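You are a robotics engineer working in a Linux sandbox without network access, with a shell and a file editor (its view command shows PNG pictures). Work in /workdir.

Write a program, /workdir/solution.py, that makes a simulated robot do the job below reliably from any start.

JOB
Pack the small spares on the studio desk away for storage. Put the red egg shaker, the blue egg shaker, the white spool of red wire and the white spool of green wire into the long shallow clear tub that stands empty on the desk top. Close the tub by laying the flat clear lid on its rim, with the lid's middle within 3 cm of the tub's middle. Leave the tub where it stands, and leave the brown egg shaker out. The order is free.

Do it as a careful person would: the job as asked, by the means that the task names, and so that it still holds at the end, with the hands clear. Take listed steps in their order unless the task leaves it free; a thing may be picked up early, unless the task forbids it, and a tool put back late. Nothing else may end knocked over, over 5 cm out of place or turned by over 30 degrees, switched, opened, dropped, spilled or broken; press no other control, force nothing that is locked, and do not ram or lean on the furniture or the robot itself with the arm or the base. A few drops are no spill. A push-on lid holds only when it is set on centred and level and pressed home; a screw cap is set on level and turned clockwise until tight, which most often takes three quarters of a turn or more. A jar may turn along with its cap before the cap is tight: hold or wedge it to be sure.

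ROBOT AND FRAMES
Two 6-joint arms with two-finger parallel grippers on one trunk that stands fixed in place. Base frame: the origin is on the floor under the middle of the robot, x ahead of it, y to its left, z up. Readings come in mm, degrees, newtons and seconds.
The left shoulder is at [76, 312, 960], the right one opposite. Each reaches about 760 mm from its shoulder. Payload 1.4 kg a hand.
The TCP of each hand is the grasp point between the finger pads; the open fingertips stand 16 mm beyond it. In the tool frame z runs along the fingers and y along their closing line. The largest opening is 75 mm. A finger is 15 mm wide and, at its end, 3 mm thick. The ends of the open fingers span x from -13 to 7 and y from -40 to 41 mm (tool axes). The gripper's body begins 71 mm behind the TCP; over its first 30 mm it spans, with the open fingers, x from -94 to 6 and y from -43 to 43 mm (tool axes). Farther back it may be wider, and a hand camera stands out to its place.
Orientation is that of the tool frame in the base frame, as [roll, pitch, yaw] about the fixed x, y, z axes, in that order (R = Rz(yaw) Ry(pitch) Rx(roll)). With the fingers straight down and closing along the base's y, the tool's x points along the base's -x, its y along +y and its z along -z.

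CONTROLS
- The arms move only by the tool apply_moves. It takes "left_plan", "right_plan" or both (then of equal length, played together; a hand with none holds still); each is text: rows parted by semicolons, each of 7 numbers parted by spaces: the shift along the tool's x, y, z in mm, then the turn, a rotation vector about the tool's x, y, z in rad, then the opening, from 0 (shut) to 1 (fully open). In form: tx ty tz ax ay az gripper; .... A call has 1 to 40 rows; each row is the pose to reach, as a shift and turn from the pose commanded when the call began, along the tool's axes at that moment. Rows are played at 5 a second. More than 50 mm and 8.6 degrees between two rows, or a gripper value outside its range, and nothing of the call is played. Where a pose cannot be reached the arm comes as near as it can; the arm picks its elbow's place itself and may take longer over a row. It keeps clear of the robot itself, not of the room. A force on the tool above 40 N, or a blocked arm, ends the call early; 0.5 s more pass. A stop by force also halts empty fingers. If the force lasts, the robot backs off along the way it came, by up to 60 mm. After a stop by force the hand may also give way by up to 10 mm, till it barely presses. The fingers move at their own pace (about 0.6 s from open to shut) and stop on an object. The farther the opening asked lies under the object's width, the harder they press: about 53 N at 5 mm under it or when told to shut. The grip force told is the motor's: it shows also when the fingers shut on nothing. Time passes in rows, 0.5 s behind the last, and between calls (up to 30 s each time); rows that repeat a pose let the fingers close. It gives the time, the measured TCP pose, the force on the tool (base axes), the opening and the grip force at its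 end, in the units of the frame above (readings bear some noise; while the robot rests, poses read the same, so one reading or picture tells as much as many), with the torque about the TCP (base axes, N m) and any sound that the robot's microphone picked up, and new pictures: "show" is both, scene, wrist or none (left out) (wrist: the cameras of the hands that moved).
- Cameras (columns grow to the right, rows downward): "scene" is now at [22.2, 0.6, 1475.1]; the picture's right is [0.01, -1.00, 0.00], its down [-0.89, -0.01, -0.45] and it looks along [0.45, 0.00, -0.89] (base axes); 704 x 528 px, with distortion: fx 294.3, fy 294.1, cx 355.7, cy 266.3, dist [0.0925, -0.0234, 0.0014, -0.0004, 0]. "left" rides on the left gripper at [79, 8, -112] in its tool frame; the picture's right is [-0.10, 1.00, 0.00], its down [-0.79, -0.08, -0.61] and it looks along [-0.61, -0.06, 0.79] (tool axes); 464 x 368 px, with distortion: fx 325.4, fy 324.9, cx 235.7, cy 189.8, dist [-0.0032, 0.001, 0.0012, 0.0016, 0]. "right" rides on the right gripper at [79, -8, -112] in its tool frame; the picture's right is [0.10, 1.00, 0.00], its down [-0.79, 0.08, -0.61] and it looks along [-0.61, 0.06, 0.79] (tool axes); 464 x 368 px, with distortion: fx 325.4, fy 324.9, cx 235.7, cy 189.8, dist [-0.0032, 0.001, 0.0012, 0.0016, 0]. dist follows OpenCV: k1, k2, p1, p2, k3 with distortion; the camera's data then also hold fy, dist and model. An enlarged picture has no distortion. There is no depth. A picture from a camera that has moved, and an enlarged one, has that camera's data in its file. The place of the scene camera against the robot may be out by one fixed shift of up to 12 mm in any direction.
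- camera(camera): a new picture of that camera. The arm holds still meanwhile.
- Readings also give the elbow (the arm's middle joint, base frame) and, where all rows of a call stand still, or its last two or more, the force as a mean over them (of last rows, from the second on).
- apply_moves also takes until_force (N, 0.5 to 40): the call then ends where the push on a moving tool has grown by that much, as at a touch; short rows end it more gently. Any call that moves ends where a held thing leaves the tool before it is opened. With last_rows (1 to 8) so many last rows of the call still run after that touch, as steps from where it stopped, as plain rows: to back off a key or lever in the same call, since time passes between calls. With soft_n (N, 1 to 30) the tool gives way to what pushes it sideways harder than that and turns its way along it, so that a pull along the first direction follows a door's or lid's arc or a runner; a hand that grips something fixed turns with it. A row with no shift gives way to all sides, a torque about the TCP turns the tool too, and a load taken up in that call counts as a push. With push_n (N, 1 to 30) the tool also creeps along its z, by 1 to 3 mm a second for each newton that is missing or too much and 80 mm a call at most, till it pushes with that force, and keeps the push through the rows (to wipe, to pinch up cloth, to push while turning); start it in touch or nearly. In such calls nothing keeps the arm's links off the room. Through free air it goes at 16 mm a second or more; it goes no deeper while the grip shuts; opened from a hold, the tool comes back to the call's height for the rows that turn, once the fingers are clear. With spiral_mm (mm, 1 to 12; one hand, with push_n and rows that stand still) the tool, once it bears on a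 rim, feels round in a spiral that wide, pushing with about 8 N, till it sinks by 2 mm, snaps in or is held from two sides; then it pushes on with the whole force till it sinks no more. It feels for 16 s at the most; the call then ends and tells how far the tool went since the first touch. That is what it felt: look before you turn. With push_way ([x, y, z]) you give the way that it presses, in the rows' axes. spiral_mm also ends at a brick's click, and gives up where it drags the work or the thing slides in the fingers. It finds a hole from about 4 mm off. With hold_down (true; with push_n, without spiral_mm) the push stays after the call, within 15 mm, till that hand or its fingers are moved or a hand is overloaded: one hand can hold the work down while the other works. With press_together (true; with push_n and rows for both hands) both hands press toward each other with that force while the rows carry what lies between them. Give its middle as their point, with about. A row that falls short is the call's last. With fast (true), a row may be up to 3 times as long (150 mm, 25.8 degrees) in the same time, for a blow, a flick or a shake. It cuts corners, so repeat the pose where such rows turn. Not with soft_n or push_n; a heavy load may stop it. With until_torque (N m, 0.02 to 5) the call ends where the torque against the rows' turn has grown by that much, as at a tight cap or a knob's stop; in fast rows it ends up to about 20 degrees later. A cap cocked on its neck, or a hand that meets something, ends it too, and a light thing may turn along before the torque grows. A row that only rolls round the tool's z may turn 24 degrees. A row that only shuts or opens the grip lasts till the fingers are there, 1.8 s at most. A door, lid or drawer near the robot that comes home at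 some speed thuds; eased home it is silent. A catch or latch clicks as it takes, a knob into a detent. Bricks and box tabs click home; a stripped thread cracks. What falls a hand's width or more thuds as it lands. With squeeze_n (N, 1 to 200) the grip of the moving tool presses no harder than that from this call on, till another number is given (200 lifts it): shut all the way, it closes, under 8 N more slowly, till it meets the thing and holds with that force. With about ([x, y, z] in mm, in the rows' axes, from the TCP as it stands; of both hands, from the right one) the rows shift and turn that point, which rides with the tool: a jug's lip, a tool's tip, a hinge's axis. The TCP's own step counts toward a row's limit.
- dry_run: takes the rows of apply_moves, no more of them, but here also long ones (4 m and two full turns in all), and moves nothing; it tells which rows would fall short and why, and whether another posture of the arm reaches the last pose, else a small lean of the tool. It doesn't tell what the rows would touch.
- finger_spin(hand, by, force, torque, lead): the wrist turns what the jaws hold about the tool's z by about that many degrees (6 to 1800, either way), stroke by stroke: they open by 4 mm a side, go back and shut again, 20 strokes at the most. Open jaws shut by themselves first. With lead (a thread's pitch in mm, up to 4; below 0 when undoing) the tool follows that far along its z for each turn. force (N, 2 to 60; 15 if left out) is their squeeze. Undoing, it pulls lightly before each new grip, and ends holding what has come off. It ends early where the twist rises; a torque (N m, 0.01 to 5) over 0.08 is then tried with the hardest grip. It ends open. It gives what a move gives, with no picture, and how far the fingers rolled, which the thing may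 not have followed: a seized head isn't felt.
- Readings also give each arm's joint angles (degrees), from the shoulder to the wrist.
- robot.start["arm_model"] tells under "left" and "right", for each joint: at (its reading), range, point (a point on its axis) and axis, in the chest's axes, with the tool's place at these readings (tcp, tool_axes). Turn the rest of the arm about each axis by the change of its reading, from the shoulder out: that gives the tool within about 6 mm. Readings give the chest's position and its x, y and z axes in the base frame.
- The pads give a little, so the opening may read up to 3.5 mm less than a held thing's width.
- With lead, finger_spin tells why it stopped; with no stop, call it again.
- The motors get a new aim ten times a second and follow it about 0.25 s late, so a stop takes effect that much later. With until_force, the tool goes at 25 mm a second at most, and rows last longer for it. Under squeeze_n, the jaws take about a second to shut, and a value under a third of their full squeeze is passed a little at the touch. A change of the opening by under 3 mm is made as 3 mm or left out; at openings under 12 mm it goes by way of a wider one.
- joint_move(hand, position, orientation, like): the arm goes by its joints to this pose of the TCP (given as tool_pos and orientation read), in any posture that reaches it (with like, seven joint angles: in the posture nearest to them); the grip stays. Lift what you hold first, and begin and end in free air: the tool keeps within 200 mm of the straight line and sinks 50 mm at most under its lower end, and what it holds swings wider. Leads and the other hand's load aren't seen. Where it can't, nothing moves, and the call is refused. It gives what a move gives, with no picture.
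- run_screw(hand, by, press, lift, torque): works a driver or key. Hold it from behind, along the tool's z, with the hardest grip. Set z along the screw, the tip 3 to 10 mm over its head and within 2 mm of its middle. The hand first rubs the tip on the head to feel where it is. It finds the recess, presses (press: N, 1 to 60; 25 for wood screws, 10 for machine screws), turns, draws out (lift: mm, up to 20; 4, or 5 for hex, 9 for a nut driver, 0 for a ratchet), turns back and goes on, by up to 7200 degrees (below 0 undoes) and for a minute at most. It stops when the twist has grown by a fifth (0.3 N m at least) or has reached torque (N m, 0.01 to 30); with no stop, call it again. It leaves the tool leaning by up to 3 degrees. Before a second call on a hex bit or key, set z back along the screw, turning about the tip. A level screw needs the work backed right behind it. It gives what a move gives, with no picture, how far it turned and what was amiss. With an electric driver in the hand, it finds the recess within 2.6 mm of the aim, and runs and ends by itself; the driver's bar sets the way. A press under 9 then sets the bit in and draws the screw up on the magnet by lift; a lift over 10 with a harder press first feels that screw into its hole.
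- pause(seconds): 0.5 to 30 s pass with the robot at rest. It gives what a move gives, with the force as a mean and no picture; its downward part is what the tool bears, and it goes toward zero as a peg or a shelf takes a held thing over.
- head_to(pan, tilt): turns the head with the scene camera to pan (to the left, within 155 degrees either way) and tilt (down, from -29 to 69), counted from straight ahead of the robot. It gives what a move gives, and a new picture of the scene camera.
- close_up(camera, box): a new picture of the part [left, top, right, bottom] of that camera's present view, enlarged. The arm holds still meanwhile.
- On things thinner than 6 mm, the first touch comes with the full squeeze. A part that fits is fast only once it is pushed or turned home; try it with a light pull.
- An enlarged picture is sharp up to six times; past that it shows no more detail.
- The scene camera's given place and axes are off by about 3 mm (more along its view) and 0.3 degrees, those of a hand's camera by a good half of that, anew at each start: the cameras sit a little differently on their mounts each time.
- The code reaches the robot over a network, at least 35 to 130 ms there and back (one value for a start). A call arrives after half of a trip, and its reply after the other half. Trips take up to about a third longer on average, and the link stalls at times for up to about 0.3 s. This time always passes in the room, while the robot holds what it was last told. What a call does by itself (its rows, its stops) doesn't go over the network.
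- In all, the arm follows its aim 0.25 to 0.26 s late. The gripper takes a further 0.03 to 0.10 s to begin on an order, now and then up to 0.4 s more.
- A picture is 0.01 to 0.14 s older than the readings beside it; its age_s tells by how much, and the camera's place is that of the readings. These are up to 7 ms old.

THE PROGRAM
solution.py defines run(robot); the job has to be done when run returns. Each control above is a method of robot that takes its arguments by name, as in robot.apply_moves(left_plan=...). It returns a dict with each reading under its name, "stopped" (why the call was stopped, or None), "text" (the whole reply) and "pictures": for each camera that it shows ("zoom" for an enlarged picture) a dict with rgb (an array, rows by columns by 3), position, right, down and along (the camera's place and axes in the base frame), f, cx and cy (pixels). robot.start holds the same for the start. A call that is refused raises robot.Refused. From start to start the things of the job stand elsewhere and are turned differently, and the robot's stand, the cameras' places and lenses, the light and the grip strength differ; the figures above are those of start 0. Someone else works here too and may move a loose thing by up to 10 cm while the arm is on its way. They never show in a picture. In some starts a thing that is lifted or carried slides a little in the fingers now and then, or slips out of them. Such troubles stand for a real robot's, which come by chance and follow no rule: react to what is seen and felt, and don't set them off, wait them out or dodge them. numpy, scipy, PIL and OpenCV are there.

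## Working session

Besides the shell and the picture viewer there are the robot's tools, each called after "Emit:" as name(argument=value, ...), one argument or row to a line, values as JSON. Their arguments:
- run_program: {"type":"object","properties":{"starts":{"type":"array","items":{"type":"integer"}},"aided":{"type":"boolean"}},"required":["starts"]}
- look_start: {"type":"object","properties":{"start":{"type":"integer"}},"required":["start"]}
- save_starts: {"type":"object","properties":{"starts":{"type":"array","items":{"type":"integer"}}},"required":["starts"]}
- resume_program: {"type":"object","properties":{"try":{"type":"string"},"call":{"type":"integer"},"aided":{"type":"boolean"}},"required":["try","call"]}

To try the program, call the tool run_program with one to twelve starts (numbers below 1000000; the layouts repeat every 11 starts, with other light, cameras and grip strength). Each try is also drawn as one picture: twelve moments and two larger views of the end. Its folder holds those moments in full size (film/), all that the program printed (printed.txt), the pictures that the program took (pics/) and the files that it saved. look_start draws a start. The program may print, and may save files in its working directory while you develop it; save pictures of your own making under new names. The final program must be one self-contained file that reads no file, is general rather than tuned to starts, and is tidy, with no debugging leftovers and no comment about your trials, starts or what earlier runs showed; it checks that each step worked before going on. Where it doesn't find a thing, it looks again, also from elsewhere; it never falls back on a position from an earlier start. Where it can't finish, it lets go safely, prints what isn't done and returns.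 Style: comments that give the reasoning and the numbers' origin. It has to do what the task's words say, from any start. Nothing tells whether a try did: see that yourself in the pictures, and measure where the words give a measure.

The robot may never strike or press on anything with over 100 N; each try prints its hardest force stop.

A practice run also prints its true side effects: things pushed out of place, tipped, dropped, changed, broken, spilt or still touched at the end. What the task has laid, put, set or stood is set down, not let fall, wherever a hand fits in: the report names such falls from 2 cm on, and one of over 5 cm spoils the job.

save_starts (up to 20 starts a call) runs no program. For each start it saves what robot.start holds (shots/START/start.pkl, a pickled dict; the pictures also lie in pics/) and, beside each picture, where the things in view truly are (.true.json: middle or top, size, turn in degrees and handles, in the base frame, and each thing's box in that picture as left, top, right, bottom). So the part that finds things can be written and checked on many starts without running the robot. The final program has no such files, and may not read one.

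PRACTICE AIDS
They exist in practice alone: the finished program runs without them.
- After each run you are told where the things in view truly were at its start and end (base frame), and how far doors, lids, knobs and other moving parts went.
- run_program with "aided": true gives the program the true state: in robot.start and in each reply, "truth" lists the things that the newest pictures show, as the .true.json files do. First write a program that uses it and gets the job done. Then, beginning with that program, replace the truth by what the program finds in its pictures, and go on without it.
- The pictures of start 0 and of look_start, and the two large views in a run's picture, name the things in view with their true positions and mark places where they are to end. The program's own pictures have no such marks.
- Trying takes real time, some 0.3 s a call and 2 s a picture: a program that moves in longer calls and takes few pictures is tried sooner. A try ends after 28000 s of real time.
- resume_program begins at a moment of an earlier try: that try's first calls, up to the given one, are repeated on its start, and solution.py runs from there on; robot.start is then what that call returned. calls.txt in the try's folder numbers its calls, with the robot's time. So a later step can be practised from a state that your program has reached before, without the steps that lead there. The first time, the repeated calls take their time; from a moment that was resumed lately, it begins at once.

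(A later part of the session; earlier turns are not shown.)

```bash
cd /workdir/dev; ls -la . ../runs ..; cat p1_core.py p2_arm.py
```

```text
.:
total 96
drwxr-xr-x 2 agent agent 4096 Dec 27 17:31 .
drwxr-xr-x 7 agent agent 4096 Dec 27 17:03 ..
-rw-r--r-- 1 agent agent 1314 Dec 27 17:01 camfit.py
-rw-r--r-- 1 agent agent 1146 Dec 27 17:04 handview.py
-rw-r--r-- 1 agent agent 1599 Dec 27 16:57 kin.py
-rw-r--r-- 1 agent agent 3160 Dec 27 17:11 p1_core.py
-rw-r--r-- 1 agent agent 6836 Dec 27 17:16 p2_arm.py
-rw-r--r-- 1 agent agent 4699 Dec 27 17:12 p3_plan.py
-rw-r--r-- 1 agent agent 7410 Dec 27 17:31 p4_see.py
-rw-r--r-- 1 agent agent  484 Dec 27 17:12 rec.py
-rw-r--r-- 1 agent agent  745 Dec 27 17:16 show.py
-rw-r--r-- 1 agent agent  994 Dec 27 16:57 srch.py
-rw-r--r-- 1 agent agent 2567 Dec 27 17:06 srch2.py
-rw-r--r-- 1 agent agent 1232 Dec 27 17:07 srch3.py
-rw-r--r-- 1 agent agent  512 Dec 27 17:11 t_kin.py
-rw-r--r-- 1 agent agent 1140 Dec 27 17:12 t_plan.py
-rw-r--r-- 1 agent agent 2339 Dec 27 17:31 t_see.py
-rw-r--r-- 1 agent agent 3317 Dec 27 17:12 x1.py
-rw-r--r-- 1 agent agent 2209 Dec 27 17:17 x2.py
-rw-r--r-- 1 agent agent  760 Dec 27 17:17 xutil.py

..:
total 48
drwxr-xr-x  7 agent agent  4096 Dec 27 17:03 .
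drwxr-xr-x 22 root  root   4096 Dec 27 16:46 ..
drwxr-xr-x  2 agent agent  4096 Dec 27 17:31 dev
drwxr-xr-x  2 agent agent  4096 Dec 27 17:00 pics
drwxr-xr-x  8 agent agent  4096 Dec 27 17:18 runs
drwxr-xr-x 22 agent agent  4096 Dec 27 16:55 shots
-rw-r--r--  1 agent agent 18148 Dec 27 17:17 solution.py
drwxr-xr-x  3 agent agent  4096 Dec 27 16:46 start0

../runs:
total 32
drwxr-xr-x 8 agent agent 4096 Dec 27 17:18 .
drwxr-xr-x 7 agent agent 4096 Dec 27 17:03 ..
drwxr-xr-x 4 agent agent 4096 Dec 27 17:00 002_start0
drwxr-xr-x 4 agent agent 4096 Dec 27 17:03 003_start0
drwxr-xr-x 4 agent agent 4096 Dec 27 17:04 004_start0
drwxr-xr-x 4 agent agent 4096 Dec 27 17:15 005_start5
drwxr-xr-x 4 agent agent 4096 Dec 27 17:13 005_start7
drwxr-xr-x 4 agent agent 4096 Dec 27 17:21 006_start5
import cv2
import numpy as np
from scipy.optimize import least_squares
from scipy.spatial.transform import Rotation

DESK = 820.0
TUB_HALF = np.array([170.0, 85.0])
TUB_FLOOR_HALF = np.array([158.0, 73.0])
TUB_FLOOR = DESK + 3
RIM = DESK + 75
LID_HALF = np.array([177.5, 92.5])
LID_THICK = 6.0
LID_TOP = DESK + 56
UP = np.array([0.0, 0.0, 1.0])


def turn(axis, degrees):
    """Rotation matrices about the x (0), y (1) or z (2) axis; degrees may be an array."""
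    a = np.radians(np.asarray(degrees, float))
    m = np.zeros(a.shape + (3, 3))
    i, j = (axis + 1) % 3, (axis + 2) % 3
    m[..., axis, axis] = 1
    m[..., i, i] = m[..., j, j] = np.cos(a)
    m[..., j, i], m[..., i, j] = np.sin(a), -np.sin(a)
    return m


def rotvec(matrix):
    return Rotation.from_matrix(matrix).as_rotvec()


def from_rotvec(vector):
    return Rotation.from_rotvec(vector).as_matrix()


def unit(v):
    return v / np.linalg.norm(v, axis=-1, keepdims=True)


def leaning(heading, lean):
    """Tool axes with the fingers down, their tips swung by lean toward heading, closing level."""
    return turn(2, heading) @ turn(1, 180 - np.asarray(lean, float))


class Camera:
    """One picture with the model that maps between its pixels and the base frame."""

    def __init__(self, picture):
        self.rgb = np.ascontiguousarray(picture["rgb"])
        self.position = np.array(picture["position"], float)
        self.axes = np.array([picture["right"], picture["down"], picture["along"]], float).T
        self.f = picture["f"]
        self.k = np.array([[self.f, 0, picture["cx"]],
                           [0, picture.get("fy", self.f), picture["cy"]], [0, 0, 1]], float)
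        self.dist = np.array(picture.get("dist", np.zeros(5)), float)

    def project(self, points):
        local = (np.asarray(points, float) - self.position) @ self.axes
        x, y = np.moveaxis(local[..., :2] / np.maximum(local[..., 2:], 1.0), -1, 0)
        k1, k2, p1, p2, k3 = self.dist
        r2 = x * x + y * y
        radial = 1 + r2 * (k1 + r2 * (k2 + r2 * k3))
        u = x * radial + 2 * p1 * x * y + p2 * (r2 + 2 * x * x)
        v = y * radial + 2 * p2 * x * y + p1 * (r2 + 2 * y * y)
        return np.stack([u * self.k[0, 0] + self.k[0, 2], v * self.k[1, 1] + self.k[1, 2]], -1)

    def rays(self, pixels):
        pixels = np.asarray(pixels, float)
        flat = cv2.undistortPoints(pixels.reshape(-1, 1, 2), self.k, self.dist).reshape(-1, 2)
        rays = unit(np.c_[flat, np.ones(len(flat))] @ self.axes.T)
        return rays.reshape(pixels.shape[:-1] + (3,))

    def at_height(self, pixels, z):
        rays = self.rays(pixels)
        return self.position + rays * (z - self.position[2]) / rays[..., 2:]

    def sample(self, image, points):
        """Values of image (same size as the picture) where points appear; NaN outside of it."""
        pixels = self.project(points).astype(np.float32)
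        grid = pixels.reshape(-1, pixels.shape[-2], 2)
        values = cv2.remap(image.astype(np.float32), grid, None, cv2.INTER_LINEAR,
                           borderValue=(np.nan,) * 4)
        return values.reshape(pixels.shape[:-1] + image.shape[2:])


# ---------------------------------------------------------------- the arms

UPPER_ARM, FOREARM, WRIST_LINK, SHOULDER_OUT = 264.0, 252.2, 73.8, 20.0
ELBOW_BEND = 13.8
TCP_TO_WRIST = np.array([-44.0, 0.0, -166.5])
JOINT_LOW = np.array([-140.0, -88.0, 20.0, -88.0, -88.0, -118.0])
JOINT_HIGH = np.array([140.0, 118.0, 175.0, 88.0, 88.0, 118.0])
FULL_OPENING = 75.0


def hand_shape(opening, side):
    """The hand as balls (x, y, z, radius) in the tool frame."""
    balls = []
    for back in np.linspace(0, 1, 11):
        z = 16 - 80 * back
        for x in np.linspace(7, -13 - 81 * back, 3 + int(8 * back)):
            for y in (opening / 2, opening / 2 + 3 + 25 * back):
                balls += [(x, y, z, 0), (x, -y, z, 0)]
    balls += [(x, y, -80, 9) for x in np.linspace(-88, 0, 8) for y in np.linspace(-35, 35, 6)]
    balls += [(-44, 0, z, 30) for z in np.linspace(-110, -240, 8)]
    balls += [(x, side * 6, -118, 6) for x in np.linspace(-10, 75, 10)]
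    balls.append((86, side * 8, -120, 16))
    return np.array(balls, float)


def placed(balls, position, axes):
    """Balls given in the tool frame, carried to poses of the tool: (..., n, 3) and radii."""
    centres = np.einsum("...ij,nj->...ni", axes, balls[:, :3]) + np.asarray(position)[..., None, :]
    return centres, balls[:, 3]


class Arm:
    def __init__(self, robot, name):
        self.robot, self.name = robot, name
        self.side = 1 if name == "left" else -1
        points = np.array(robot.start["arm_model"][name]["point"]) + robot.start["chest position"]
        self.base = np.r_[points[0, :2], points[1, 2]]
        self.read(robot.start)
        self.aim, self.aim_axes = self.position, self.axes
        self.aim_opening = min(self.opening, FULL_OPENING)
        self.lag, self.lag_axes = np.zeros(3), np.eye(3)

    def read(self, reply):
        self.position = np.array(reply[self.name + "_tool_pos"], float)
        self.axes = Rotation.from_euler("xyz", reply[self.name + "_orientation"], degrees=True).as_matrix()
        self.opening = reply[self.name + "_opening"]
        self.force = np.array(reply[self.name + "_force"], float)

    def joints(self, position, axes):
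        """Joint angles for tool poses, and how many degrees they keep from the nearest limit."""
        wrist = position + axes @ TCP_TO_WRIST - self.base
        heading = np.degrees(np.arctan2(wrist[..., 1], wrist[..., 0]))
        m = turn(2, -heading) @ axes
        pitch = np.arctan2(m[..., 0, 2], m[..., 2, 2]) % (2 * np.pi)
        out = np.hypot(wrist[..., 0], wrist[..., 1]) - SHOULDER_OUT - WRIST_LINK * np.sin(pitch)
        high = wrist[..., 2] - WRIST_LINK * np.cos(pitch)
        span = np.hypot(out, high)
        bend = np.arccos(np.clip((span**2 - UPPER_ARM**2 - FOREARM**2) / (2 * UPPER_ARM * FOREARM), -1, 1))
        shoulder = np.arctan2(out, high) - np.arctan2(FOREARM * np.sin(bend), UPPER_ARM + FOREARM * np.cos(bend))
        shoulder, elbow = np.degrees(shoulder), np.degrees(bend) + ELBOW_BEND
        q = np.stack([heading, shoulder, elbow, np.degrees(pitch) - shoulder - elbow,
                      -np.degrees(np.arcsin(np.clip(m[..., 1, 2], -1, 1))),
                      np.degrees(np.arctan2(m[..., 1, 0], m[..., 1, 1]))], -1)
        short = np.maximum(span - UPPER_ARM - FOREARM, 0)
        return q, np.minimum(q - JOINT_LOW, JOINT_HIGH - q).min(-1) - short

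    def pose(self, q):
        """The tool's position and axes at these joint angles."""
        pitches = np.radians([q[1], q[1] + q[2] - ELBOW_BEND, q[1:4].sum()])
        lengths = np.array([UPPER_ARM, FOREARM, WRIST_LINK])
        wrist = turn(2, q[0]) @ [SHOULDER_OUT + lengths @ np.sin(pitches), 0, lengths @ np.cos(pitches)]
        axes = turn(2, q[0]) @ turn(1, q[1:4].sum()) @ turn(0, q[4]) @ turn(2, q[5])
        return self.base + wrist - axes @ TCP_TO_WRIST, axes

    def spare(self, position, axes):
        return self.joints(position, axes)[1]

    def within_reach(self, position, axes):
        """The axes, swung outward no more than it takes to reach the position with 6 degrees to spare."""
        out = position - self.base
        about = unit(np.cross(out, UP))
        swung = from_rotvec(np.radians(np.arange(0, 60, 2.0))[:, None] * about) @ axes
        return swung[np.argmax(np.minimum(self.spare(position, swung), 6))]

    def path(self, start, goal, by_joints):
        """A function of 0..1 that runs from one pose to another, straight or by the joints."""
        if by_joints:
            a, b = self.joints(*start)[0], self.joints(*goal)[0]
            return lambda s: self.pose(a + s * (b - a))
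        swing = rotvec(goal[1] @ start[1].T)
        return lambda s: (start[0] + s * (goal[0] - start[0]), from_rotvec(s * swing) @ start[1])

    def move(self, position, axes=None, opening=None, step=30.0, by_joints=False, **options):
        start = self.aim, self.aim_axes
        goal = (np.asarray(position, float) + self.lag,
                self.aim_axes if axes is None else self.lag_axes @ axes)
        opening = self.aim_opening if opening is None else opening
        along = self.path(start, goal, by_joints)
        fine = [along(s) for s in np.linspace(0, 1, 21)]
        length = max(max(np.linalg.norm(b[0] - a[0]), 300 * np.linalg.norm(rotvec(b[1] @ a[1].T)))
                     for a, b in zip(fine, fine[1:])) * 20
        count = max(int(np.ceil(1.5 * length / step)), 1)
        s = np.arange(1, count + 1) / count
        rows = [(*along(e), self.aim_opening + e * (opening - self.aim_opening)) for e in s * s * (3 - 2 * s)]
        return self.play(rows, **options)

    def grip(self, opening, rows=3, **options):
        return self.play([(self.aim, self.aim_axes, opening)] * rows, **options)

    def play(self, rows, **options):
        """Plays rows of (position, axes, opening); returns why they were stopped, or None."""
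        for first in range(0, len(rows), 40):
            part = rows[first:first + 40]
            plan = "; ".join(
                " ".join(f"{v:.4f}" for v in (*((p - self.aim) @ self.aim_axes),
                                              *rotvec(self.aim_axes.T @ axes), opening / FULL_OPENING))
                for p, axes, opening in part)
            reply = self.robot.apply_moves(**{self.name + "_plan": plan}, **options)
            self.read(reply)
            self.aim, self.aim_axes, self.aim_opening = part[-1]
            if reply["stopped"]:
                self.aim, self.aim_axes = self.position + self.lag, self.lag_axes @ self.axes
                return reply["stopped"]
        return None

    def note_lag(self):
        self.lag, self.lag_axes = self.aim - self.position, self.aim_axes @ self.axes.T

    def park(self):
        self.move(*self.pose(np.array([self.side * 70.0, -12, 105, 62, 0, 0])), FULL_OPENING, step=42, by_joints=True)
```

```bash
cd /workdir/dev; cat p3_plan.py p4_see.py
```

```text
# ---------------------------------------------------------------- what stands on the desk

class Block:
    """A rounded block that rises from the desk to a height; distance() is negative inside."""

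    def __init__(self, centre, yaw, half, top, rounding=0.0):
        self.centre, self.yaw, self.half = np.array(centre[:2], float), yaw, np.array(half, float)
        self.top, self.rounding = top, rounding

    def local(self, points):
        return (np.asarray(points)[..., :2] - self.centre) @ turn(2, self.yaw)[:2, :2]

    def world(self, local, z):
        xy = np.asarray(local, float) @ turn(2, self.yaw)[:2, :2].T + self.centre
        return np.concatenate([xy, np.full(xy.shape[:-1] + (1,), float(z))], -1)

    def outside(self, points):
        over = np.abs(self.local(points)) - self.half
        return np.linalg.norm(np.maximum(over, 0), axis=-1) + np.minimum(over.max(-1), 0) - self.rounding

    def distance(self, points):
        return self.combine(self.outside(points), points[..., 2] - self.top)

    @staticmethod
    def combine(beside, above):
        return np.hypot(np.maximum(beside, 0), np.maximum(above, 0)) + np.minimum(np.maximum(beside, above), 0)


class Tub(Block):
    """The tub: a block whose inside is free, up to walls that slope from the rim to the floor."""

    def __init__(self, centre, yaw):
        super().__init__(centre, yaw, TUB_HALF - 15, RIM, 15)

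    def distance(self, points):
        out = self.outside(points)
        wall = np.interp(points[..., 2], [DESK, RIM], [12, 5])
        return self.combine(np.maximum(out, -out - wall), points[..., 2] - self.top)


class Thing(Block):
    def __init__(self, kind, middle, axis=UP):
        self.kind, self.middle, self.axis = kind, np.array(middle, float), np.array(axis, float)
        self.width = 44.0 if kind == "egg" else 56.0
        super().__init__(middle, 0, (0, 0), 2 * middle[2] - DESK, self.width / 2)


def clearance(balls, position, axes, obstacles):
    centres, radii = placed(balls, position, axes)
    room = np.where(balls[:, 2] < -30, centres[..., 2] - radii - DESK, np.inf).min(-1)
    for obstacle in obstacles:
        room = np.minimum(room, (obstacle.distance(centres) - radii).min(-1))
    return room


LEANS = np.arange(5.0, 50.0, 5.0)
AIM_IN_TOOL = np.array([-5.0, 0.0, 0.0])


def grid(*ranges):
    return [g.ravel() for g in np.meshgrid(*ranges, indexing="ij")]


def heading_to(arm, points):
    out = np.asarray(points) - arm.base
    return np.degrees(np.arctan2(out[..., 1], out[..., 0]))


def grip_point(thing):
    return np.r_[thing.middle[:2], DESK + (22 if thing.kind == "spool" else 26)]


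def plan_places(arm, thing, tub, obstacles):
    """For each lean, the best (score, grip point, axes) to set the thing down in the tub."""
    along, across, swing, lean = grid(np.arange(-120, 121, 15.0), (-36, -18, 0, 18, 36),
                                      np.arange(-60, 61, 15.0), LEANS)
    points = tub.world(np.c_[along, across], grip_point(thing)[2] + 3)
    axes = leaning(heading_to(arm, points) + swing, lean)
    tcp = points - axes @ AIM_IN_TOOL
    spare = arm.spare(tcp, axes)
    low = points * [1, 1, 0] + [0, 0, DESK + 10]
    room = np.min([o.distance(low) for o in [tub] + obstacles], axis=0) - thing.width / 2
    ok = (spare > 3) & (room > 5)
    room[ok] = np.minimum(room[ok], clearance(hand_shape(thing.width + 12, arm.side), tcp[ok], axes[ok], [tub] + obstacles))
    own_end = arm.side * (points[:, 1] - tub.centre[1])
    score = np.where(ok, np.minimum(room, 18) + 0.3 * np.minimum(spare, 12) + 0.03 * own_end - 0.02 * np.abs(swing), -np.inf)
    best = [np.argmax(np.where(lean == value, score, -np.inf)) for value in LEANS]
    return [(score[i] if lean[i] == value else -np.inf, points[i], axes[i], room[i]) for i, value in zip(best, LEANS)]


def plan_grasp(arm, thing, tub, obstacles):
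    places = plan_places(arm, thing, tub, obstacles)
    swing, index = grid(np.arange(-100, 101, 10.0), np.arange(len(LEANS)))
    point = grip_point(thing)
    axes = leaning(heading_to(arm, point) + swing, LEANS[index])
    tcp = point - axes @ AIM_IN_TOOL
    spare = np.minimum(arm.spare(tcp, axes), arm.spare(tcp + 30 * UP, axes))
    opening = min(thing.width + 22, FULL_OPENING)
    room = clearance(hand_shape(opening, arm.side), tcp, axes, [tub] + obstacles)
    score = (np.minimum(room, 18) + 0.3 * np.minimum(spare, 12) - 0.02 * np.abs(swing) - 0.05 * LEANS[index]
             + np.array([p[0] for p in places])[index])
    i = np.argmax(np.where(spare > 3, score, -np.inf))
    return dict(axes=axes[i], opening=opening, room=room[i], spare=spare[i], lean=LEANS[index[i]], swing=swing[i], place=places[index[i]])


# ---------------------------------------------------------------- finding things in pictures

def smooth(camera):
    return cv2.GaussianBlur(camera.rgb.astype(np.float32), (0, 0), 0.9)


def hazy(camera):
    red, _, blue = np.moveaxis(smooth(camera), -1, 0)
    return np.dstack([blue, blue - 0.6 * red])


def white(camera):
    return smooth(camera).min(-1, keepdims=True)


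def dark(camera):
    return -smooth(camera).max(-1, keepdims=True)


def straight_edge(a, b, count, inward):
    return [(*p, *inward, 0) for p in np.linspace(a, b, count)]


class Outline:
    """Edge points of a known shape, each with the level direction in which a picture's feature rises."""

    def __init__(self, edges, feature, contrast):
        edges = np.array(edges, float)
        self.points, self.inward = edges[:, :3], edges[:, 3:]
        self.feature, self.contrast = feature, contrast

    def sweep(self, camera, centre, axes, span, yaws=(0,), cell=2.0, keep_off=()):
        """The best (share of edge seen, centre, axes) over shifts within span and turns in the shape's plane."""
        image, gap = self.feature(camera), 1.5 * cell
        half = np.ceil(np.broadcast_to(span, 2) / cell).astype(int)
        pad = int(np.linalg.norm(self.points[:, :2], axis=1).max() / cell) + 3
        x, y = np.meshgrid(*[np.arange(-h - pad, h + pad + 1) * cell for h in half], indexing="ij")
        flat = centre + np.dstack([x, y]) @ axes[:, :2].T
        planes = {z: np.moveaxis(camera.sample(image, flat + z * axes[:, 2]), -1, 0).copy()
                  for z in set(self.points[:, 2])}
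        centres = flat[pad:-pad, pad:-pad]
        allowed = np.ones(centres.shape[:2], bool)
        for block in keep_off:
            allowed &= block.outside(centres) > 0

        def shifted(point):
            i, j = np.round(point[:2] / cell).astype(int) + pad
            return planes[point[2]][:, i:i + centres.shape[0], j:j + centres.shape[1]]

        best = (-1.0, centre, axes)
        for yaw in yaws:
            spin = turn(2, yaw)
            total = sum(np.fmin(np.fmax((shifted(p + gap * n) - shifted(p - gap * n)).min(0), 0), self.contrast)
                        for p, n in zip(self.points @ spin.T, self.inward @ spin.T)) * allowed
            peak = np.unravel_index(np.argmax(cv2.GaussianBlur(total, (0, 0), 0.8)), total.shape)
            share = total[peak] / self.contrast / len(self.points)
            if share > best[0]:
                best = (share, centres[peak], axes @ spin)
        return best

    def refine(self, camera, centre, axes, play, windows=(7, 4, 2.5)):
        """Fits the pose to the nearest edges: (share of edge seen, centre, axes)."""
        image, first = self.feature(camera), (centre, axes)
        play, change = np.array(play, float), np.zeros(6)

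        def posed(change):
            return first[0] + first[1] @ (change[:3] * play[:3]), first[1] @ from_rotvec(np.radians(change[3:] * play[3:]))

        for window in windows:
            centre, axes = posed(change)
            points, inward = centre + self.points @ axes.T, self.inward @ axes.T
            along = np.cross(inward, axes[:, 2])
            offsets = np.arange(-window - 1, window + 1.1, 0.25)
            strip = points[:, None] + offsets[:, None] * inward[:, None]
            profile = np.mean([camera.sample(image, strip + s * along[:, None]) for s in (-1.5, 0, 1.5)], axis=0)
            rise = np.nan_to_num((profile[:, 8:] - profile[:, :-8]).min(-1))
            seen = rise.max(1) > 0.3 * self.contrast
            if seen.sum() < 8:
                return 0.0, centre, axes
            edge = points + offsets[4:-4][rise.argmax(1), None] * inward
            normal = unit(np.cross(edge - camera.position, along))[seen]

            def misses(change):
                centre, axes = posed(change)
                return np.r_[((centre + self.points[seen] @ axes.T - camera.position) * normal).sum(1), 0.5 * change]

            fit = least_squares(misses, change, loss="cauchy", f_scale=window / 5)
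            change = fit.x
        return (np.abs(fit.fun[:-6]) < 1.0).sum() / len(seen), *posed(change)


def tub_outline(count):
    """Origin on the rim's middle, x along the tub, y toward the robot."""
    (a, b), low = TUB_HALF, DESK - RIM
    return Outline(straight_edge((25 - a, -b, 0), (a - 25, -b, 0), 2 * count, (0, 1))
                   + straight_edge((a, 20 - b, 0), (a, b - 20, 0), count, (-1, 0))
                   + straight_edge((-a, 20 - b, 0), (-a, b - 20, 0), count, (1, 0))
                   + straight_edge((35 - a, b - 9, low), (a - 35, b - 9, low), count, (0, -1)), hazy, 14)


def lid_outline(count, eye=(0, 0)):
    """Origin in the lid's middle, x along it; a side that faces the eye ends at its lower edge."""
    edges = []
    for axis, sign in ((0, 1), (0, -1), (1, 1), (1, -1)):
        out, along = sign * np.eye(3)[axis], np.eye(3)[1 - axis] * (LID_HALF[1 - axis] - 6)
        faces_eye = sign * eye[axis] > LID_HALF[axis]
        middle = out * LID_HALF[axis] + UP * LID_THICK * (-0.5 if faces_eye else 0.5)
        edges += straight_edge(middle - along, middle + along, count * (1 + axis), -out[:2])
    return Outline(edges, hazy, 14)


def circle_edge(radius, count, inward):
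    return [(radius * np.cos(a), radius * np.sin(a), 0, -inward * np.cos(a), -inward * np.sin(a), 0)
            for a in np.arange(count) * 2 * np.pi / count]


FLANGE = Outline(circle_edge(27.6, 32, 1) + circle_edge(7.0, 10, -1), white, 30)
FINGERTIP = Outline(straight_edge((-10, 16, 0), (4, 16, 0), 8, (0, -1))
                    + straight_edge((7, 13, 0), (7, 0, 0), 6, (-1, 0))
                    + straight_edge((-15, 14, 0), (-25, 4, 0), 6, (0.7, -0.7)), dark, 25)


def egg_tint(rgb, colour):
    red, green, blue = np.moveaxis(rgb, -1, 0)
    if colour == "red":
        return (red - 2 * green + np.minimum(blue, green + 12)) / (red + 10) - 0.20
    return (blue - red) / (blue + 10) - 0.05


def find_eggs(camera, colour):
    """Egg-shaped patches of the colour: (middle by apparent size, its pixel, long axis on the picture plane)."""
    tint = egg_tint(smooth(camera), colour)
    found = []
    for level in (0.24, 0.16, 0.10, 0.32):
        mask = cv2.morphologyEx((tint > level).astype(np.uint8), cv2.MORPH_OPEN, np.ones((3, 3), np.uint8))
        for contour in cv2.findContours(mask, cv2.RETR_EXTERNAL, cv2.CHAIN_APPROX_NONE)[0]:
            pixels = contour[:, 0].astype(float)
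            if len(pixels) < 40 or pixels.min() < 1 or (pixels.max(0) > np.array(mask.shape[::-1]) - 2).any():
                continue
            rays = camera.rays(pixels)
            sight = unit(rays.mean(0))
            across = unit(np.cross(sight, camera.axes[:, 1]))
            plane = np.array([across, np.cross(sight, across)])
            flat = (1000 * (rays @ plane.T) / (rays @ sight)[:, None]).astype(np.float32)
            middle, (short, long), angle = cv2.fitEllipse(cv2.convexHull(flat)) if len(cv2.convexHull(flat)) > 5 else ((0, 0), (1, 9), 0)
            fill = cv2.contourArea(flat) / (np.pi / 4 * short * long)
            if long < 1.45 * short and 0.9 < fill < 1.06:
                half_angle = np.arctan(short / 2000) + 0.5 / camera.f
                ray = unit(sight + np.array(middle) @ plane / 1000)
                found.append((camera.position + ray * 22 / np.sin(half_angle), level, fill, long / short))
    return found
```

```bash
cd /workdir/dev; cat rec.py show.py xutil.py x1.py x2.py
```

```text
# ---- dev recorder
import pickle as _pickle, builtins as _b
class _Rec:
    def __init__(s, robot):
        s._r=robot; s.start=robot.start; s.Refused=robot.Refused; s.log=[('start',{},robot.start,'')]; s.tag=''; s.truth={}
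    def __getattr__(s,n):
        def call(**k):
            r=getattr(s._r,n)(**k); s.log.append((n,k,r,s.tag)); return r
        return call
_run=run
def run(robot):
    r=_Rec(robot)
    try: _run(r)
    finally: _pickle.dump(r.log,open('log.pkl','wb'))
import pickle,sys,cv2,numpy as np
# show.py run tagprefix cam cols width [first last]
log=pickle.load(open(f'../runs/{sys.argv[1]}/log.pkl','rb'))
cams=sys.argv[3].split(',');cols=int(sys.argv[4]);w=int(sys.argv[5]);ims=[]
for i,(n,k,r,tag) in enumerate(log):
    if not tag.startswith(sys.argv[2]):continue
    for c,p in (r.get('pictures') or {}).items():
        if c in cams:
            im=cv2.resize(p['rgb'],(w,int(w*.77)),interpolation=cv2.INTER_AREA);cv2.putText(im,f'{i} {tag}',(4,14),0,.45,(255,255,0),1);ims.append(im)
if len(sys.argv)>6: ims=ims[int(sys.argv[6]):int(sys.argv[7])]
while len(ims)%cols: ims.append(ims[0]*0)
cv2.imwrite('../pics/a.png',np.vstack([np.hstack(ims[i:i+cols]) for i in range(0,len(ims),cols)])[:,:,::-1])

np.set_printoptions(precision=1,suppress=True,linewidth=200)
def zoom(robot,scene,points,pad=6):
    u=scene.project(np.array(points));lo,hi=u.min(0)-pad,u.max(0)+pad
    c=(lo+hi)/2;w=max(hi[0]-lo[0],(hi[1]-lo[1])*4/3,118)/2
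    c=np.clip(c,[w,w*.75],[703-w,527-w*.75])
    return robot.close_up(camera='scene',box=[int(c[0]-w),int(c[1]-w*.75),int(c[0]+w),int(c[1]+w*.75)])
def truth(robot):
    t=robot.camera(camera='scene')['truth']
    return [a for a in (t['things'] if isinstance(t,dict) else t) if 'centre' in a and 'size' in a]

def resumed(robot):
    if 'arm_model' not in robot.start:
        r=dict(robot.pause(seconds=0.5))
        r['arm_model']={n:{'point':[[60,y,-41],[80,y,0]]} for n,y in(('left',300),('right',-300))}
        robot.start=r

np.set_printoptions(precision=1,suppress=True,linewidth=200)
def zoom(robot,scene,points,pad=6):
    u=scene.project(np.array(points));lo,hi=u.min(0)-pad,u.max(0)+pad
    c=(lo+hi)/2;w=max(hi[0]-lo[0],(hi[1]-lo[1])*4/3,118)/2
    c=np.clip(c,[w,w*.75],[703-w,527-w*.75])
    return robot.close_up(camera='scene',box=[int(c[0]-w),int(c[1]-w*.75),int(c[0]+w),int(c[1]+w*.75)])
def truth(robot):
    t=robot.camera(camera='scene')['truth']
    return [a for a in (t['things'] if isinstance(t,dict) else t) if 'centre' in a and 'size' in a]
def run(robot):
    arms={n:Arm(robot,n) for n in('left','right')}
    for a in arms.values():
        a.move(a.position+[-15,0,60]);a.park();a.note_lag()
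    scene=Camera(robot.head_to(pan=0,tilt=52)['pictures']['scene'])
    T=truth(robot);D={t['name']:t for t in T}
    tub=Tub(D['clear tub']['centre'],(D['clear tub']['yaw']+90)%180);lid=Block(D['tub lid']['centre'],0,LID_HALF,LID_TOP)
    robot.tag='survey'
    zoom(robot,scene,[[400,-20,820],[400,560,820],[760,560,870],[760,-20,870]])
    zoom(robot,scene,[[400,60,820],[400,-480,820],[760,-480,870],[760,60,870]])
    C=np.array([[1,1],[1,-1],[-1,-1],[-1,1]])
    zoom(robot,scene,tub.world(C*(TUB_HALF+25),RIM));zoom(robot,scene,lid.world(C*(LID_HALF+25),LID_TOP))
    th=sorted([Thing('egg' if 'egg' in t['name'] else 'spool',t['centre']) for t in T if t['name'] in('egg shaker','wire spool') and t['centre'][2]<860],key=lambda t:t.middle[0])
    for k,t in enumerate(th):
        arm=arms['left' if t.middle[1]>0 else 'right']
        g=plan_grasp(arm,t,tub,[lid]+th[:k]+th[k+1:]);R=g['axes'];p=grip_point(t)-R@AIM_IN_TOOL
        robot.tag=f'pick{k}'
        h=p+110*UP;arm.move(h,arm.within_reach(h,R),g['opening'],step=42,by_joints=True,show='wrist');arm.note_lag()
        now=min((a for a in truth(robot) if t.kind in a['name']),key=lambda a:np.linalg.norm(np.array(a['centre'])-t.middle))
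        if np.linalg.norm(now['centre']-t.middle)>3: print('MOVED at hover',t.middle,now['centre'])
        h=p+55*UP;arm.move(h,arm.within_reach(h,R),show='wrist');arm.note_lag()
        st=arm.move(p,R,step=15,show='wrist');e=arm.position-p;arm.note_lag()
        zoom(robot,scene,[p])
        arm.grip(0,rows=5,squeeze_n=25,show='wrist');w=arm.opening
        h=p+105*UP;st2=arm.move(h,arm.within_reach(h,R),show='wrist')
        now=min((a for a in truth(robot) if t.kind in a['name']),key=lambda a:np.linalg.norm(np.array(a['centre'])-arm.position))
        print(k,t.kind,arm.name,'lean',g['lean'],'room %.0f'%g['room'],st,st2,'err',e,'w',w,arm.opening,'held at',(now['centre']-arm.position)@arm.axes,now['tilt'])
        robot.tag=f'place{k}'
        _,q,R,_=g['place'];q=q-R@AIM_IN_TOOL;h=q+100*UP
        st=arm.move(h,arm.within_reach(h,R),by_joints=True);arm.note_lag()
        st2=arm.move(q+2*UP,R,step=15,show='wrist');zoom(robot,scene,[q])
        arm.grip(t.width+12)
        arm.move(h,arm.within_reach(h,R),step=20,show='wrist');arm.park()
        now=min((a for a in truth(robot) if t.kind in a['name']),key=lambda a:np.linalg.norm(np.array(a['centre'])-q))
        print('   placed',st,st2,now['centre']-g['place'][1],now['tilt'])
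        th[k]=Thing(t.kind,now['centre'])
    robot.tag='after'
    zoom(robot,scene,tub.world(C*(TUB_HALF+25),RIM));zoom(robot,scene,lid.world(C*(LID_HALF+25),LID_TOP))
def run(robot):
    resumed(robot)
    arm=Arm(robot,'left')
    scene=Camera(robot.camera(camera='scene')['pictures']['scene'])
    T=truth(robot);D={t['name']:t for t in T}
    tub=Tub(D['clear tub']['centre'],(D['clear tub']['yaw']+90)%180);lid=Block(D['tub lid']['centre'],0,LID_HALF,LID_TOP)
    C=np.array([[1,1],[1,-1],[-1,-1],[-1,1]])
    robot.tag='lid'
    def state(s,c):
        r=zoom(robot,scene,[c+[a*200,b*200,0] for a,b in C]);tr=r['truth'];tr=tr['things'] if isinstance(tr,dict) else tr
        t=[a for a in tr if a['name']=='tub lid']
        print(s,arm.position,'open',arm.opening,'F',arm.force,[(a['centre'],a['yaw'],a['tilt'],a['foot_top_z']) for a in t])
    G=np.array([[1,0,0],[0,0,1],[0,-1,0.]]).T;u=-110
    R=turn(0,12)@G;p=lid.world([u,88],895);c0=lid.world([0,0],873)
    h=p+[0,25,90];print(arm.spare(h,R),arm.spare(p,R))
    mid=np.array([380,60,1040.]);arm.move(mid,arm.within_reach(mid,turn(2,45)@turn(0,30)@G),70,by_joints=True,step=42)
    arm.move(h,R,70,by_joints=True,step=42,show='wrist');arm.note_lag()
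    print(arm.move(p+[0,25,0],R,step=20,show='wrist'));arm.note_lag();state('pre',c0)
    print(arm.move(p,R,step=10,show='wrist'));state('in',c0)
    print(arm.move(p+[0,-1,10],R,opening=10,step=2,squeeze_n=200));arm.grip(0,show='wrist');state('shut',c0)
    g=np.array([u,90.5,0])
    def tool(c,yaw,tilt):
        L=turn(2,yaw)@turn(0,tilt);return c+L@g,L@G
    c1=np.r_[c0[:2],950];print(arm.move(*tool(c1,0,5),step=15,show='wrist'));state('up',c1)
    c2=tub.world([0,14],950)
    rows=[]
    for s in np.linspace(0,1,36)[1:]:
        e=s*s*(3-2*s);P,A=tool(c1+e*(c2-c1),e*tub.yaw,5);rows.append((P+arm.lag,arm.lag_axes@A,0))
    print('spare',np.array([arm.spare(r[0],r[1]) for r in rows])[::4])
    print(arm.play(rows,show='wrist'));arm.note_lag();state('over',c2)
    c2[2]=925;arm.move(*tool(c2,tub.yaw,5),step=10);state('low',c2)
    c2[2]=908;arm.move(*tool(c2,tub.yaw,5),step=5,show='wrist');state('down',c2)
    arm.move(arm.aim-arm.lag,opening=20);arm.grip(35);arm.grip(50,show='wrist');state('open',c2)
    arm.move(arm.position-35*arm.axes[:,2],step=10,show='wrist');state('out',c2)
    arm.move(arm.position+90*UP);arm.park();state('parked',c2)
```

```bash
cd /workdir/dev; cat t_see.py t_plan.py srch3.py; ls ../shots/0 ../shots/0/pics; python3 -c "
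import json;d=json.load(open('../shots/0/pics/000_scene.true.json'));print(type(d));
T=d['things'] if isinstance(d,dict) else d
for t in T: print(t)
"
```

```text
exec(''.join(open(f).read() for f in('p1_core.py','p2_arm.py','p3_plan.py','p4_see.py')))
import pickle,time,json
np.set_printoptions(precision=1,suppress=True,linewidth=200)
def yaw(a): return round(np.degrees(np.arctan2(a[1,0],a[0,0])),1)
def tilt(a): return np.degrees(a[:2,2])
log=pickle.load(open('../runs/005_start5/log.pkl','rb'))
Z=lambda i,c='zoom':Camera(log[i][2]['pictures'][c])
if __name__=='__main__':
  for i in range(0,20):
    c=Camera(pickle.load(open(f'../shots/{i}/start.pkl','rb'))['pictures']['scene'])
    D={t['name']:t for t in json.load(open(f'../shots/{i}/pics/000_scene.true.json'))['things'] if 'centre' in t}
    t0=time.time()
    s,p,a=tub_outline(6).sweep(c,np.array([560,0,RIM]),np.eye(3),(150,400),range(60,121,2),cell=3)
    s2,p2,a2=lid_outline(5).sweep(c,np.array([560,0,873.]),np.eye(3),(180,600),range(-90,90,3),cell=3,keep_off=[Block(p,yaw(a),TUB_HALF,0,60)])
    print(i,round(s,2),(p-D['clear tub']['centre'])[:2],yaw(a)-90,D['clear tub']['yaw'],'|',round(s2,2),(p2-D['tub lid']['centre'])[:2],yaw(a2),'%.1fs'%(time.time()-t0))
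  c=Z(9);s,p,a=tub_outline(6).sweep(c,np.array([560,0,RIM]),np.eye(3),(100,100),range(60,121,2),cell=3);print(s,p,yaw(a))
  s,p,a=tub_outline(16).refine(c,p,a,(10,10,8,0,0,3));print(s,p,yaw(a))
  c=Z(10);s,p,a=lid_outline(5).sweep(c,np.array([560,-400,873]),np.eye(3),(100,100),range(-30,30,3),cell=3);print(s,p,yaw(a))
  for play in ((10,10,8,0,0,3),(10,10,10,5,5,3)):
    s,q,b=lid_outline(14,(c.position-p)@a).refine(c,p,a,play);print(s,q,yaw(b),tilt(b))
  for i,y in((7,280),(8,-200)):
    c=Z(i);s,p,a=FLANGE.sweep(c,np.array([570,y,850.]),np.eye(3),(180,280),cell=1.5);print('spool',s,p,*FLANGE.refine(c,p,a,(5,5,0,0,0,0),(4,2.5))[:2])
    print([(col,*e) for col in('red','blue') for e in find_eggs(c,col)][:2])
  for i,cam,e in((26,'left',(539,328)),(28,'left',(539,328)),(29,'left',(539,328)),(31,'left',(539,328)),(43,'right',(602,-221)),(44,'right',(602,-221))):
    c=Z(i,cam);s,p,a=FLANGE.sweep(c,np.r_[e,850.],np.eye(3),50,cell=1.5);r=FLANGE.refine(c,p,a,(5,5,10,5,5,0),(5,3,2));print(i,round(s,2),p,round(r[0],2),r[1],tilt(r[2]))
  for i,cam,col in((11,'right','red'),(13,'right','red'),(14,'right','red'),(16,'right','red'),(58,'left','blue'),(59,'left','blue')):
    print(i,[(e[0],e[1],round(e[2],2),round(e[3],2)) for e in find_eggs(Z(i,cam),col)])
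exec(open('p1_core.py').read()+open('p2_arm.py').read()+open('p3_plan.py').read())
import pickle,json,time
np.set_printoptions(precision=0,suppress=True,linewidth=200)
class R: start=pickle.load(open('../shots/0/start.pkl','rb'))
arms={n:Arm(R,n) for n in('left','right')}
for i in range(11):
    T=[t for t in json.load(open(f'../shots/{i}/pics/000_scene.true.json'))['things'] if 'centre' in t and 'size' in t]
    D={t['name']:t for t in T}
    tub=Tub(D['clear tub']['centre'],D['clear tub']['yaw']+90);lid=Block(D['tub lid']['centre'],0,LID_HALF,LID_TOP)
    th=sorted([Thing('egg' if 'egg' in t['name'] else 'spool',t['centre']) for t in T if t['name'] in('egg shaker','wire spool')],key=lambda t:t.middle[0])
    for k,t in enumerate(th):
        arm=arms['left' if t.middle[1]>0 else 'right'];t0=time.time()
        g=plan_grasp(arm,t,tub,[lid]+th[:k]+th[k+1:])
        pl=g['place']
        print(i,t.kind,t.middle,'room %.0f spare %.0f lean %.0f swing %.0f'%(g['room'],g['spare'],g['lean'],g['swing']),'| place',tub.local(pl[1]),'room %.0f'%pl[3],'%.1fs'%(time.time()-t0))
        th[k]=Thing(t.kind,np.r_[pl[1][:2],t.middle[2]])
import srch2, sys
from srch2 import *
hand_=sys.argv[1]
c=srch2.c=Chain(s['arm_model'][hand_],np.array([0,0,960.]))
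def best(p,R,up):
    a0=-60 if hand_=='left' else 20
    return min((c.ik(p,R,[abs(a0),50,90,-40,y,r]) for y in (60,120) for r in (-90,90)),key=lambda a:a[1])
for up in (1,-1):
  for tilt in (10,):
   for u in ((-150,-120,-90) if hand_=='left' else (-120,-90)):
    for az in ((-100,-90,-80,-70) if hand_=='left' else (-60,-50,-40)):
        G=side(az,0,up);g=np.array([u,90.,0]);m=[];cl=[];n=[];dk=[]
        for lid,tub,ty in L:
            R=rx(tilt)@G;p=lid+g+[0,0,20]
            a=[];b=[]
            for back in (0,30):
                q,e=best(p+[-back*0.3,back,0],R,up);a.append(marg(q,e));X=pts(q,65)
                b.append(box(X,tub,ty,np.array([85,170,38])))
            m.append(min(a));cl.append(min(b));dk.append((X[:,2]-X[:,3]).min()-820)
            Rl=rz(90+ty)@rx(4)
            a=[]
            for back in (0,30):
                q,e=best(np.r_[tub[:2],905]+Rl@(g+[0,14+back,0]),Rl@G,up);a.append(marg(q,e))
            n.append(min(a))
        print(up,tilt,u,az,'pick',np.array(m)[[0,1,3,7]],'clear',np.array(cl)[[0,1,3,4,5,7,10]],'desk',round(min(dk)),'place',np.array(n)[[0,3,5,7,9,10]])
../shots/0:
pics
start.pkl

../shots/0/pics:
000_left.json
000_left.png
000_left.true.json
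000_right.json
000_right.png
000_right.true.json
000_scene.json
000_scene.png
000_scene.true.json
<class 'dict'>
{'name': 'wire spool', 'centre': [456.0, 379.0, 835.0], 'size': [56.0, 55.0, 30.0], 'yaw': 134.0, 'tilt': 0, 'foot_top_z': [820.0, 850.0], 'box': [189, 214, 219, 239]}
{'name': 'clear tub', 'top': [530.0, 50.0, 823.0], 'size': [146.0, 316.0], 'yaw': 0.0}
{'name': 'egg shaker', 'centre': [559.0, 335.0, 848.0], 'size': [44.0, 44.0, 56.0], 'yaw': 56.0, 'tilt': 0, 'foot_top_z': [820.0, 876.0], 'box': [219, 182, 238, 202]}
{'name': 'egg shaker', 'centre': [488.0, -178.0, 848.0], 'size': [44.0, 44.0, 56.0], 'yaw': -135.0, 'tilt': 0, 'foot_top_z': [820.0, 876.0], 'box': [414, 206, 431, 226]}
{'name': 'wire spool', 'centre': [596.0, -216.0, 835.0], 'size': [56.0, 55.0, 30.0], 'yaw': 10.0, 'tilt': 0, 'foot_top_z': [820.0, 850.0], 'box': [421, 174, 444, 197]}
{'name': 'tub lid', 'centre': [510.0, -370.0, 873.0], 'size': [185.0, 355.0, 6.0], 'yaw': -90.0, 'tilt': 0, 'foot_top_z': [870.0, 876.0], 'box': [453, 147, 565, 265]}
{'name': 'clear tub', 'centre': [530.0, 50.0, 857.0], 'size': [170.0, 340.0, 75.0], 'yaw': 0.0, 'tilt': 0, 'foot_top_z': [820.0, 895.0], 'box': [259, 163, 406, 232]}
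{'name': 'fuse box', 'centre': [510.0, -370.0, 845.0], 'size': [125.0, 100.0, 50.0], 'yaw': -90.0, 'tilt': 0, 'foot_top_z': [820.0, 870.0], 'box': [466, 187, 510, 218]}
{'name': 'white note key', 'centre': [479.0, 537.0, 610.0], 'handles': [[453.0, 537.0, 616.0]], 'moves': 'slides', 'axis': [0.0, 0.0, -1.0], 'now': -0.0, 'shut_open': [0.0, 9.0], 'box': [179, 247, 190, 275]}
{'name': 'white note key', 'centre': [479.0, 561.0, 610.0], 'handles': [[453.0, 561.0, 616.0]], 'moves': 'slides', 'axis': [0.0, 0.0, -1.0], 'now': -0.0, 'shut_open': [0.0, 9.0], 'box': [171, 247, 183, 275]}
{'name': 'white note key', 'centre': [487.0, 512.0, 610.0], 'handles': [[453.0, 514.0, 616.0]], 'moves': 'slides', 'axis': [0.0, 0.0, -1.0], 'now': -0.0, 'shut_open': [0.0, 9.0], 'box': [186, 247, 201, 275]}
{'name': 'white note key', 'centre': [487.0, 492.0, 610.0], 'handles': [[453.0, 490.0, 616.0]], 'moves': 'slides', 'axis': [0.0, 0.0, -1.0], 'now': -0.0, 'shut_open': [0.0, 9.0], 'box': [195, 247, 205, 275]}
{'name': 'white note key', 'centre': [479.0, 467.0, 610.0], 'handles': [[453.0, 467.0, 616.0]], 'moves': 'slides', 'axis': [0.0, 0.0, -1.0], 'now': -0.0, 'shut_open': [0.0, 9.0], 'box': [202, 247, 213, 275]}
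{'name': 'step thirteen pad button', 'centre': [338.0, -420.0, 587.0], 'handles': [[338.0, -420.0, 589.0]], 'moves': 'slides', 'axis': [0.0, 0.0, -1.0], 'now': -0.0, 'shut_open': [0.0, 3.0], 'box': [481, 299, 497, 311]}
{'name': 'white note key', 'centre': [487.0, 586.0, 610.0], 'handles': [[453.0, 584.0, 616.0]], 'moves': 'slides', 'axis': [0.0, 0.0, -1.0], 'now': -0.0, 'shut_open': [0.0, 9.0], 'box': [163, 247, 175, 275]}
{'name': 'white note key', 'centre': [479.0, -262.0, 610.0], 'handles': [[453.0, -262.0, 616.0]], 'moves': 'slides', 'axis': [0.0, 0.0, -1.0], 'now': -0.0, 'shut_open': [0.0, 9.0], 'box': [430, 248, 440, 276]}
```

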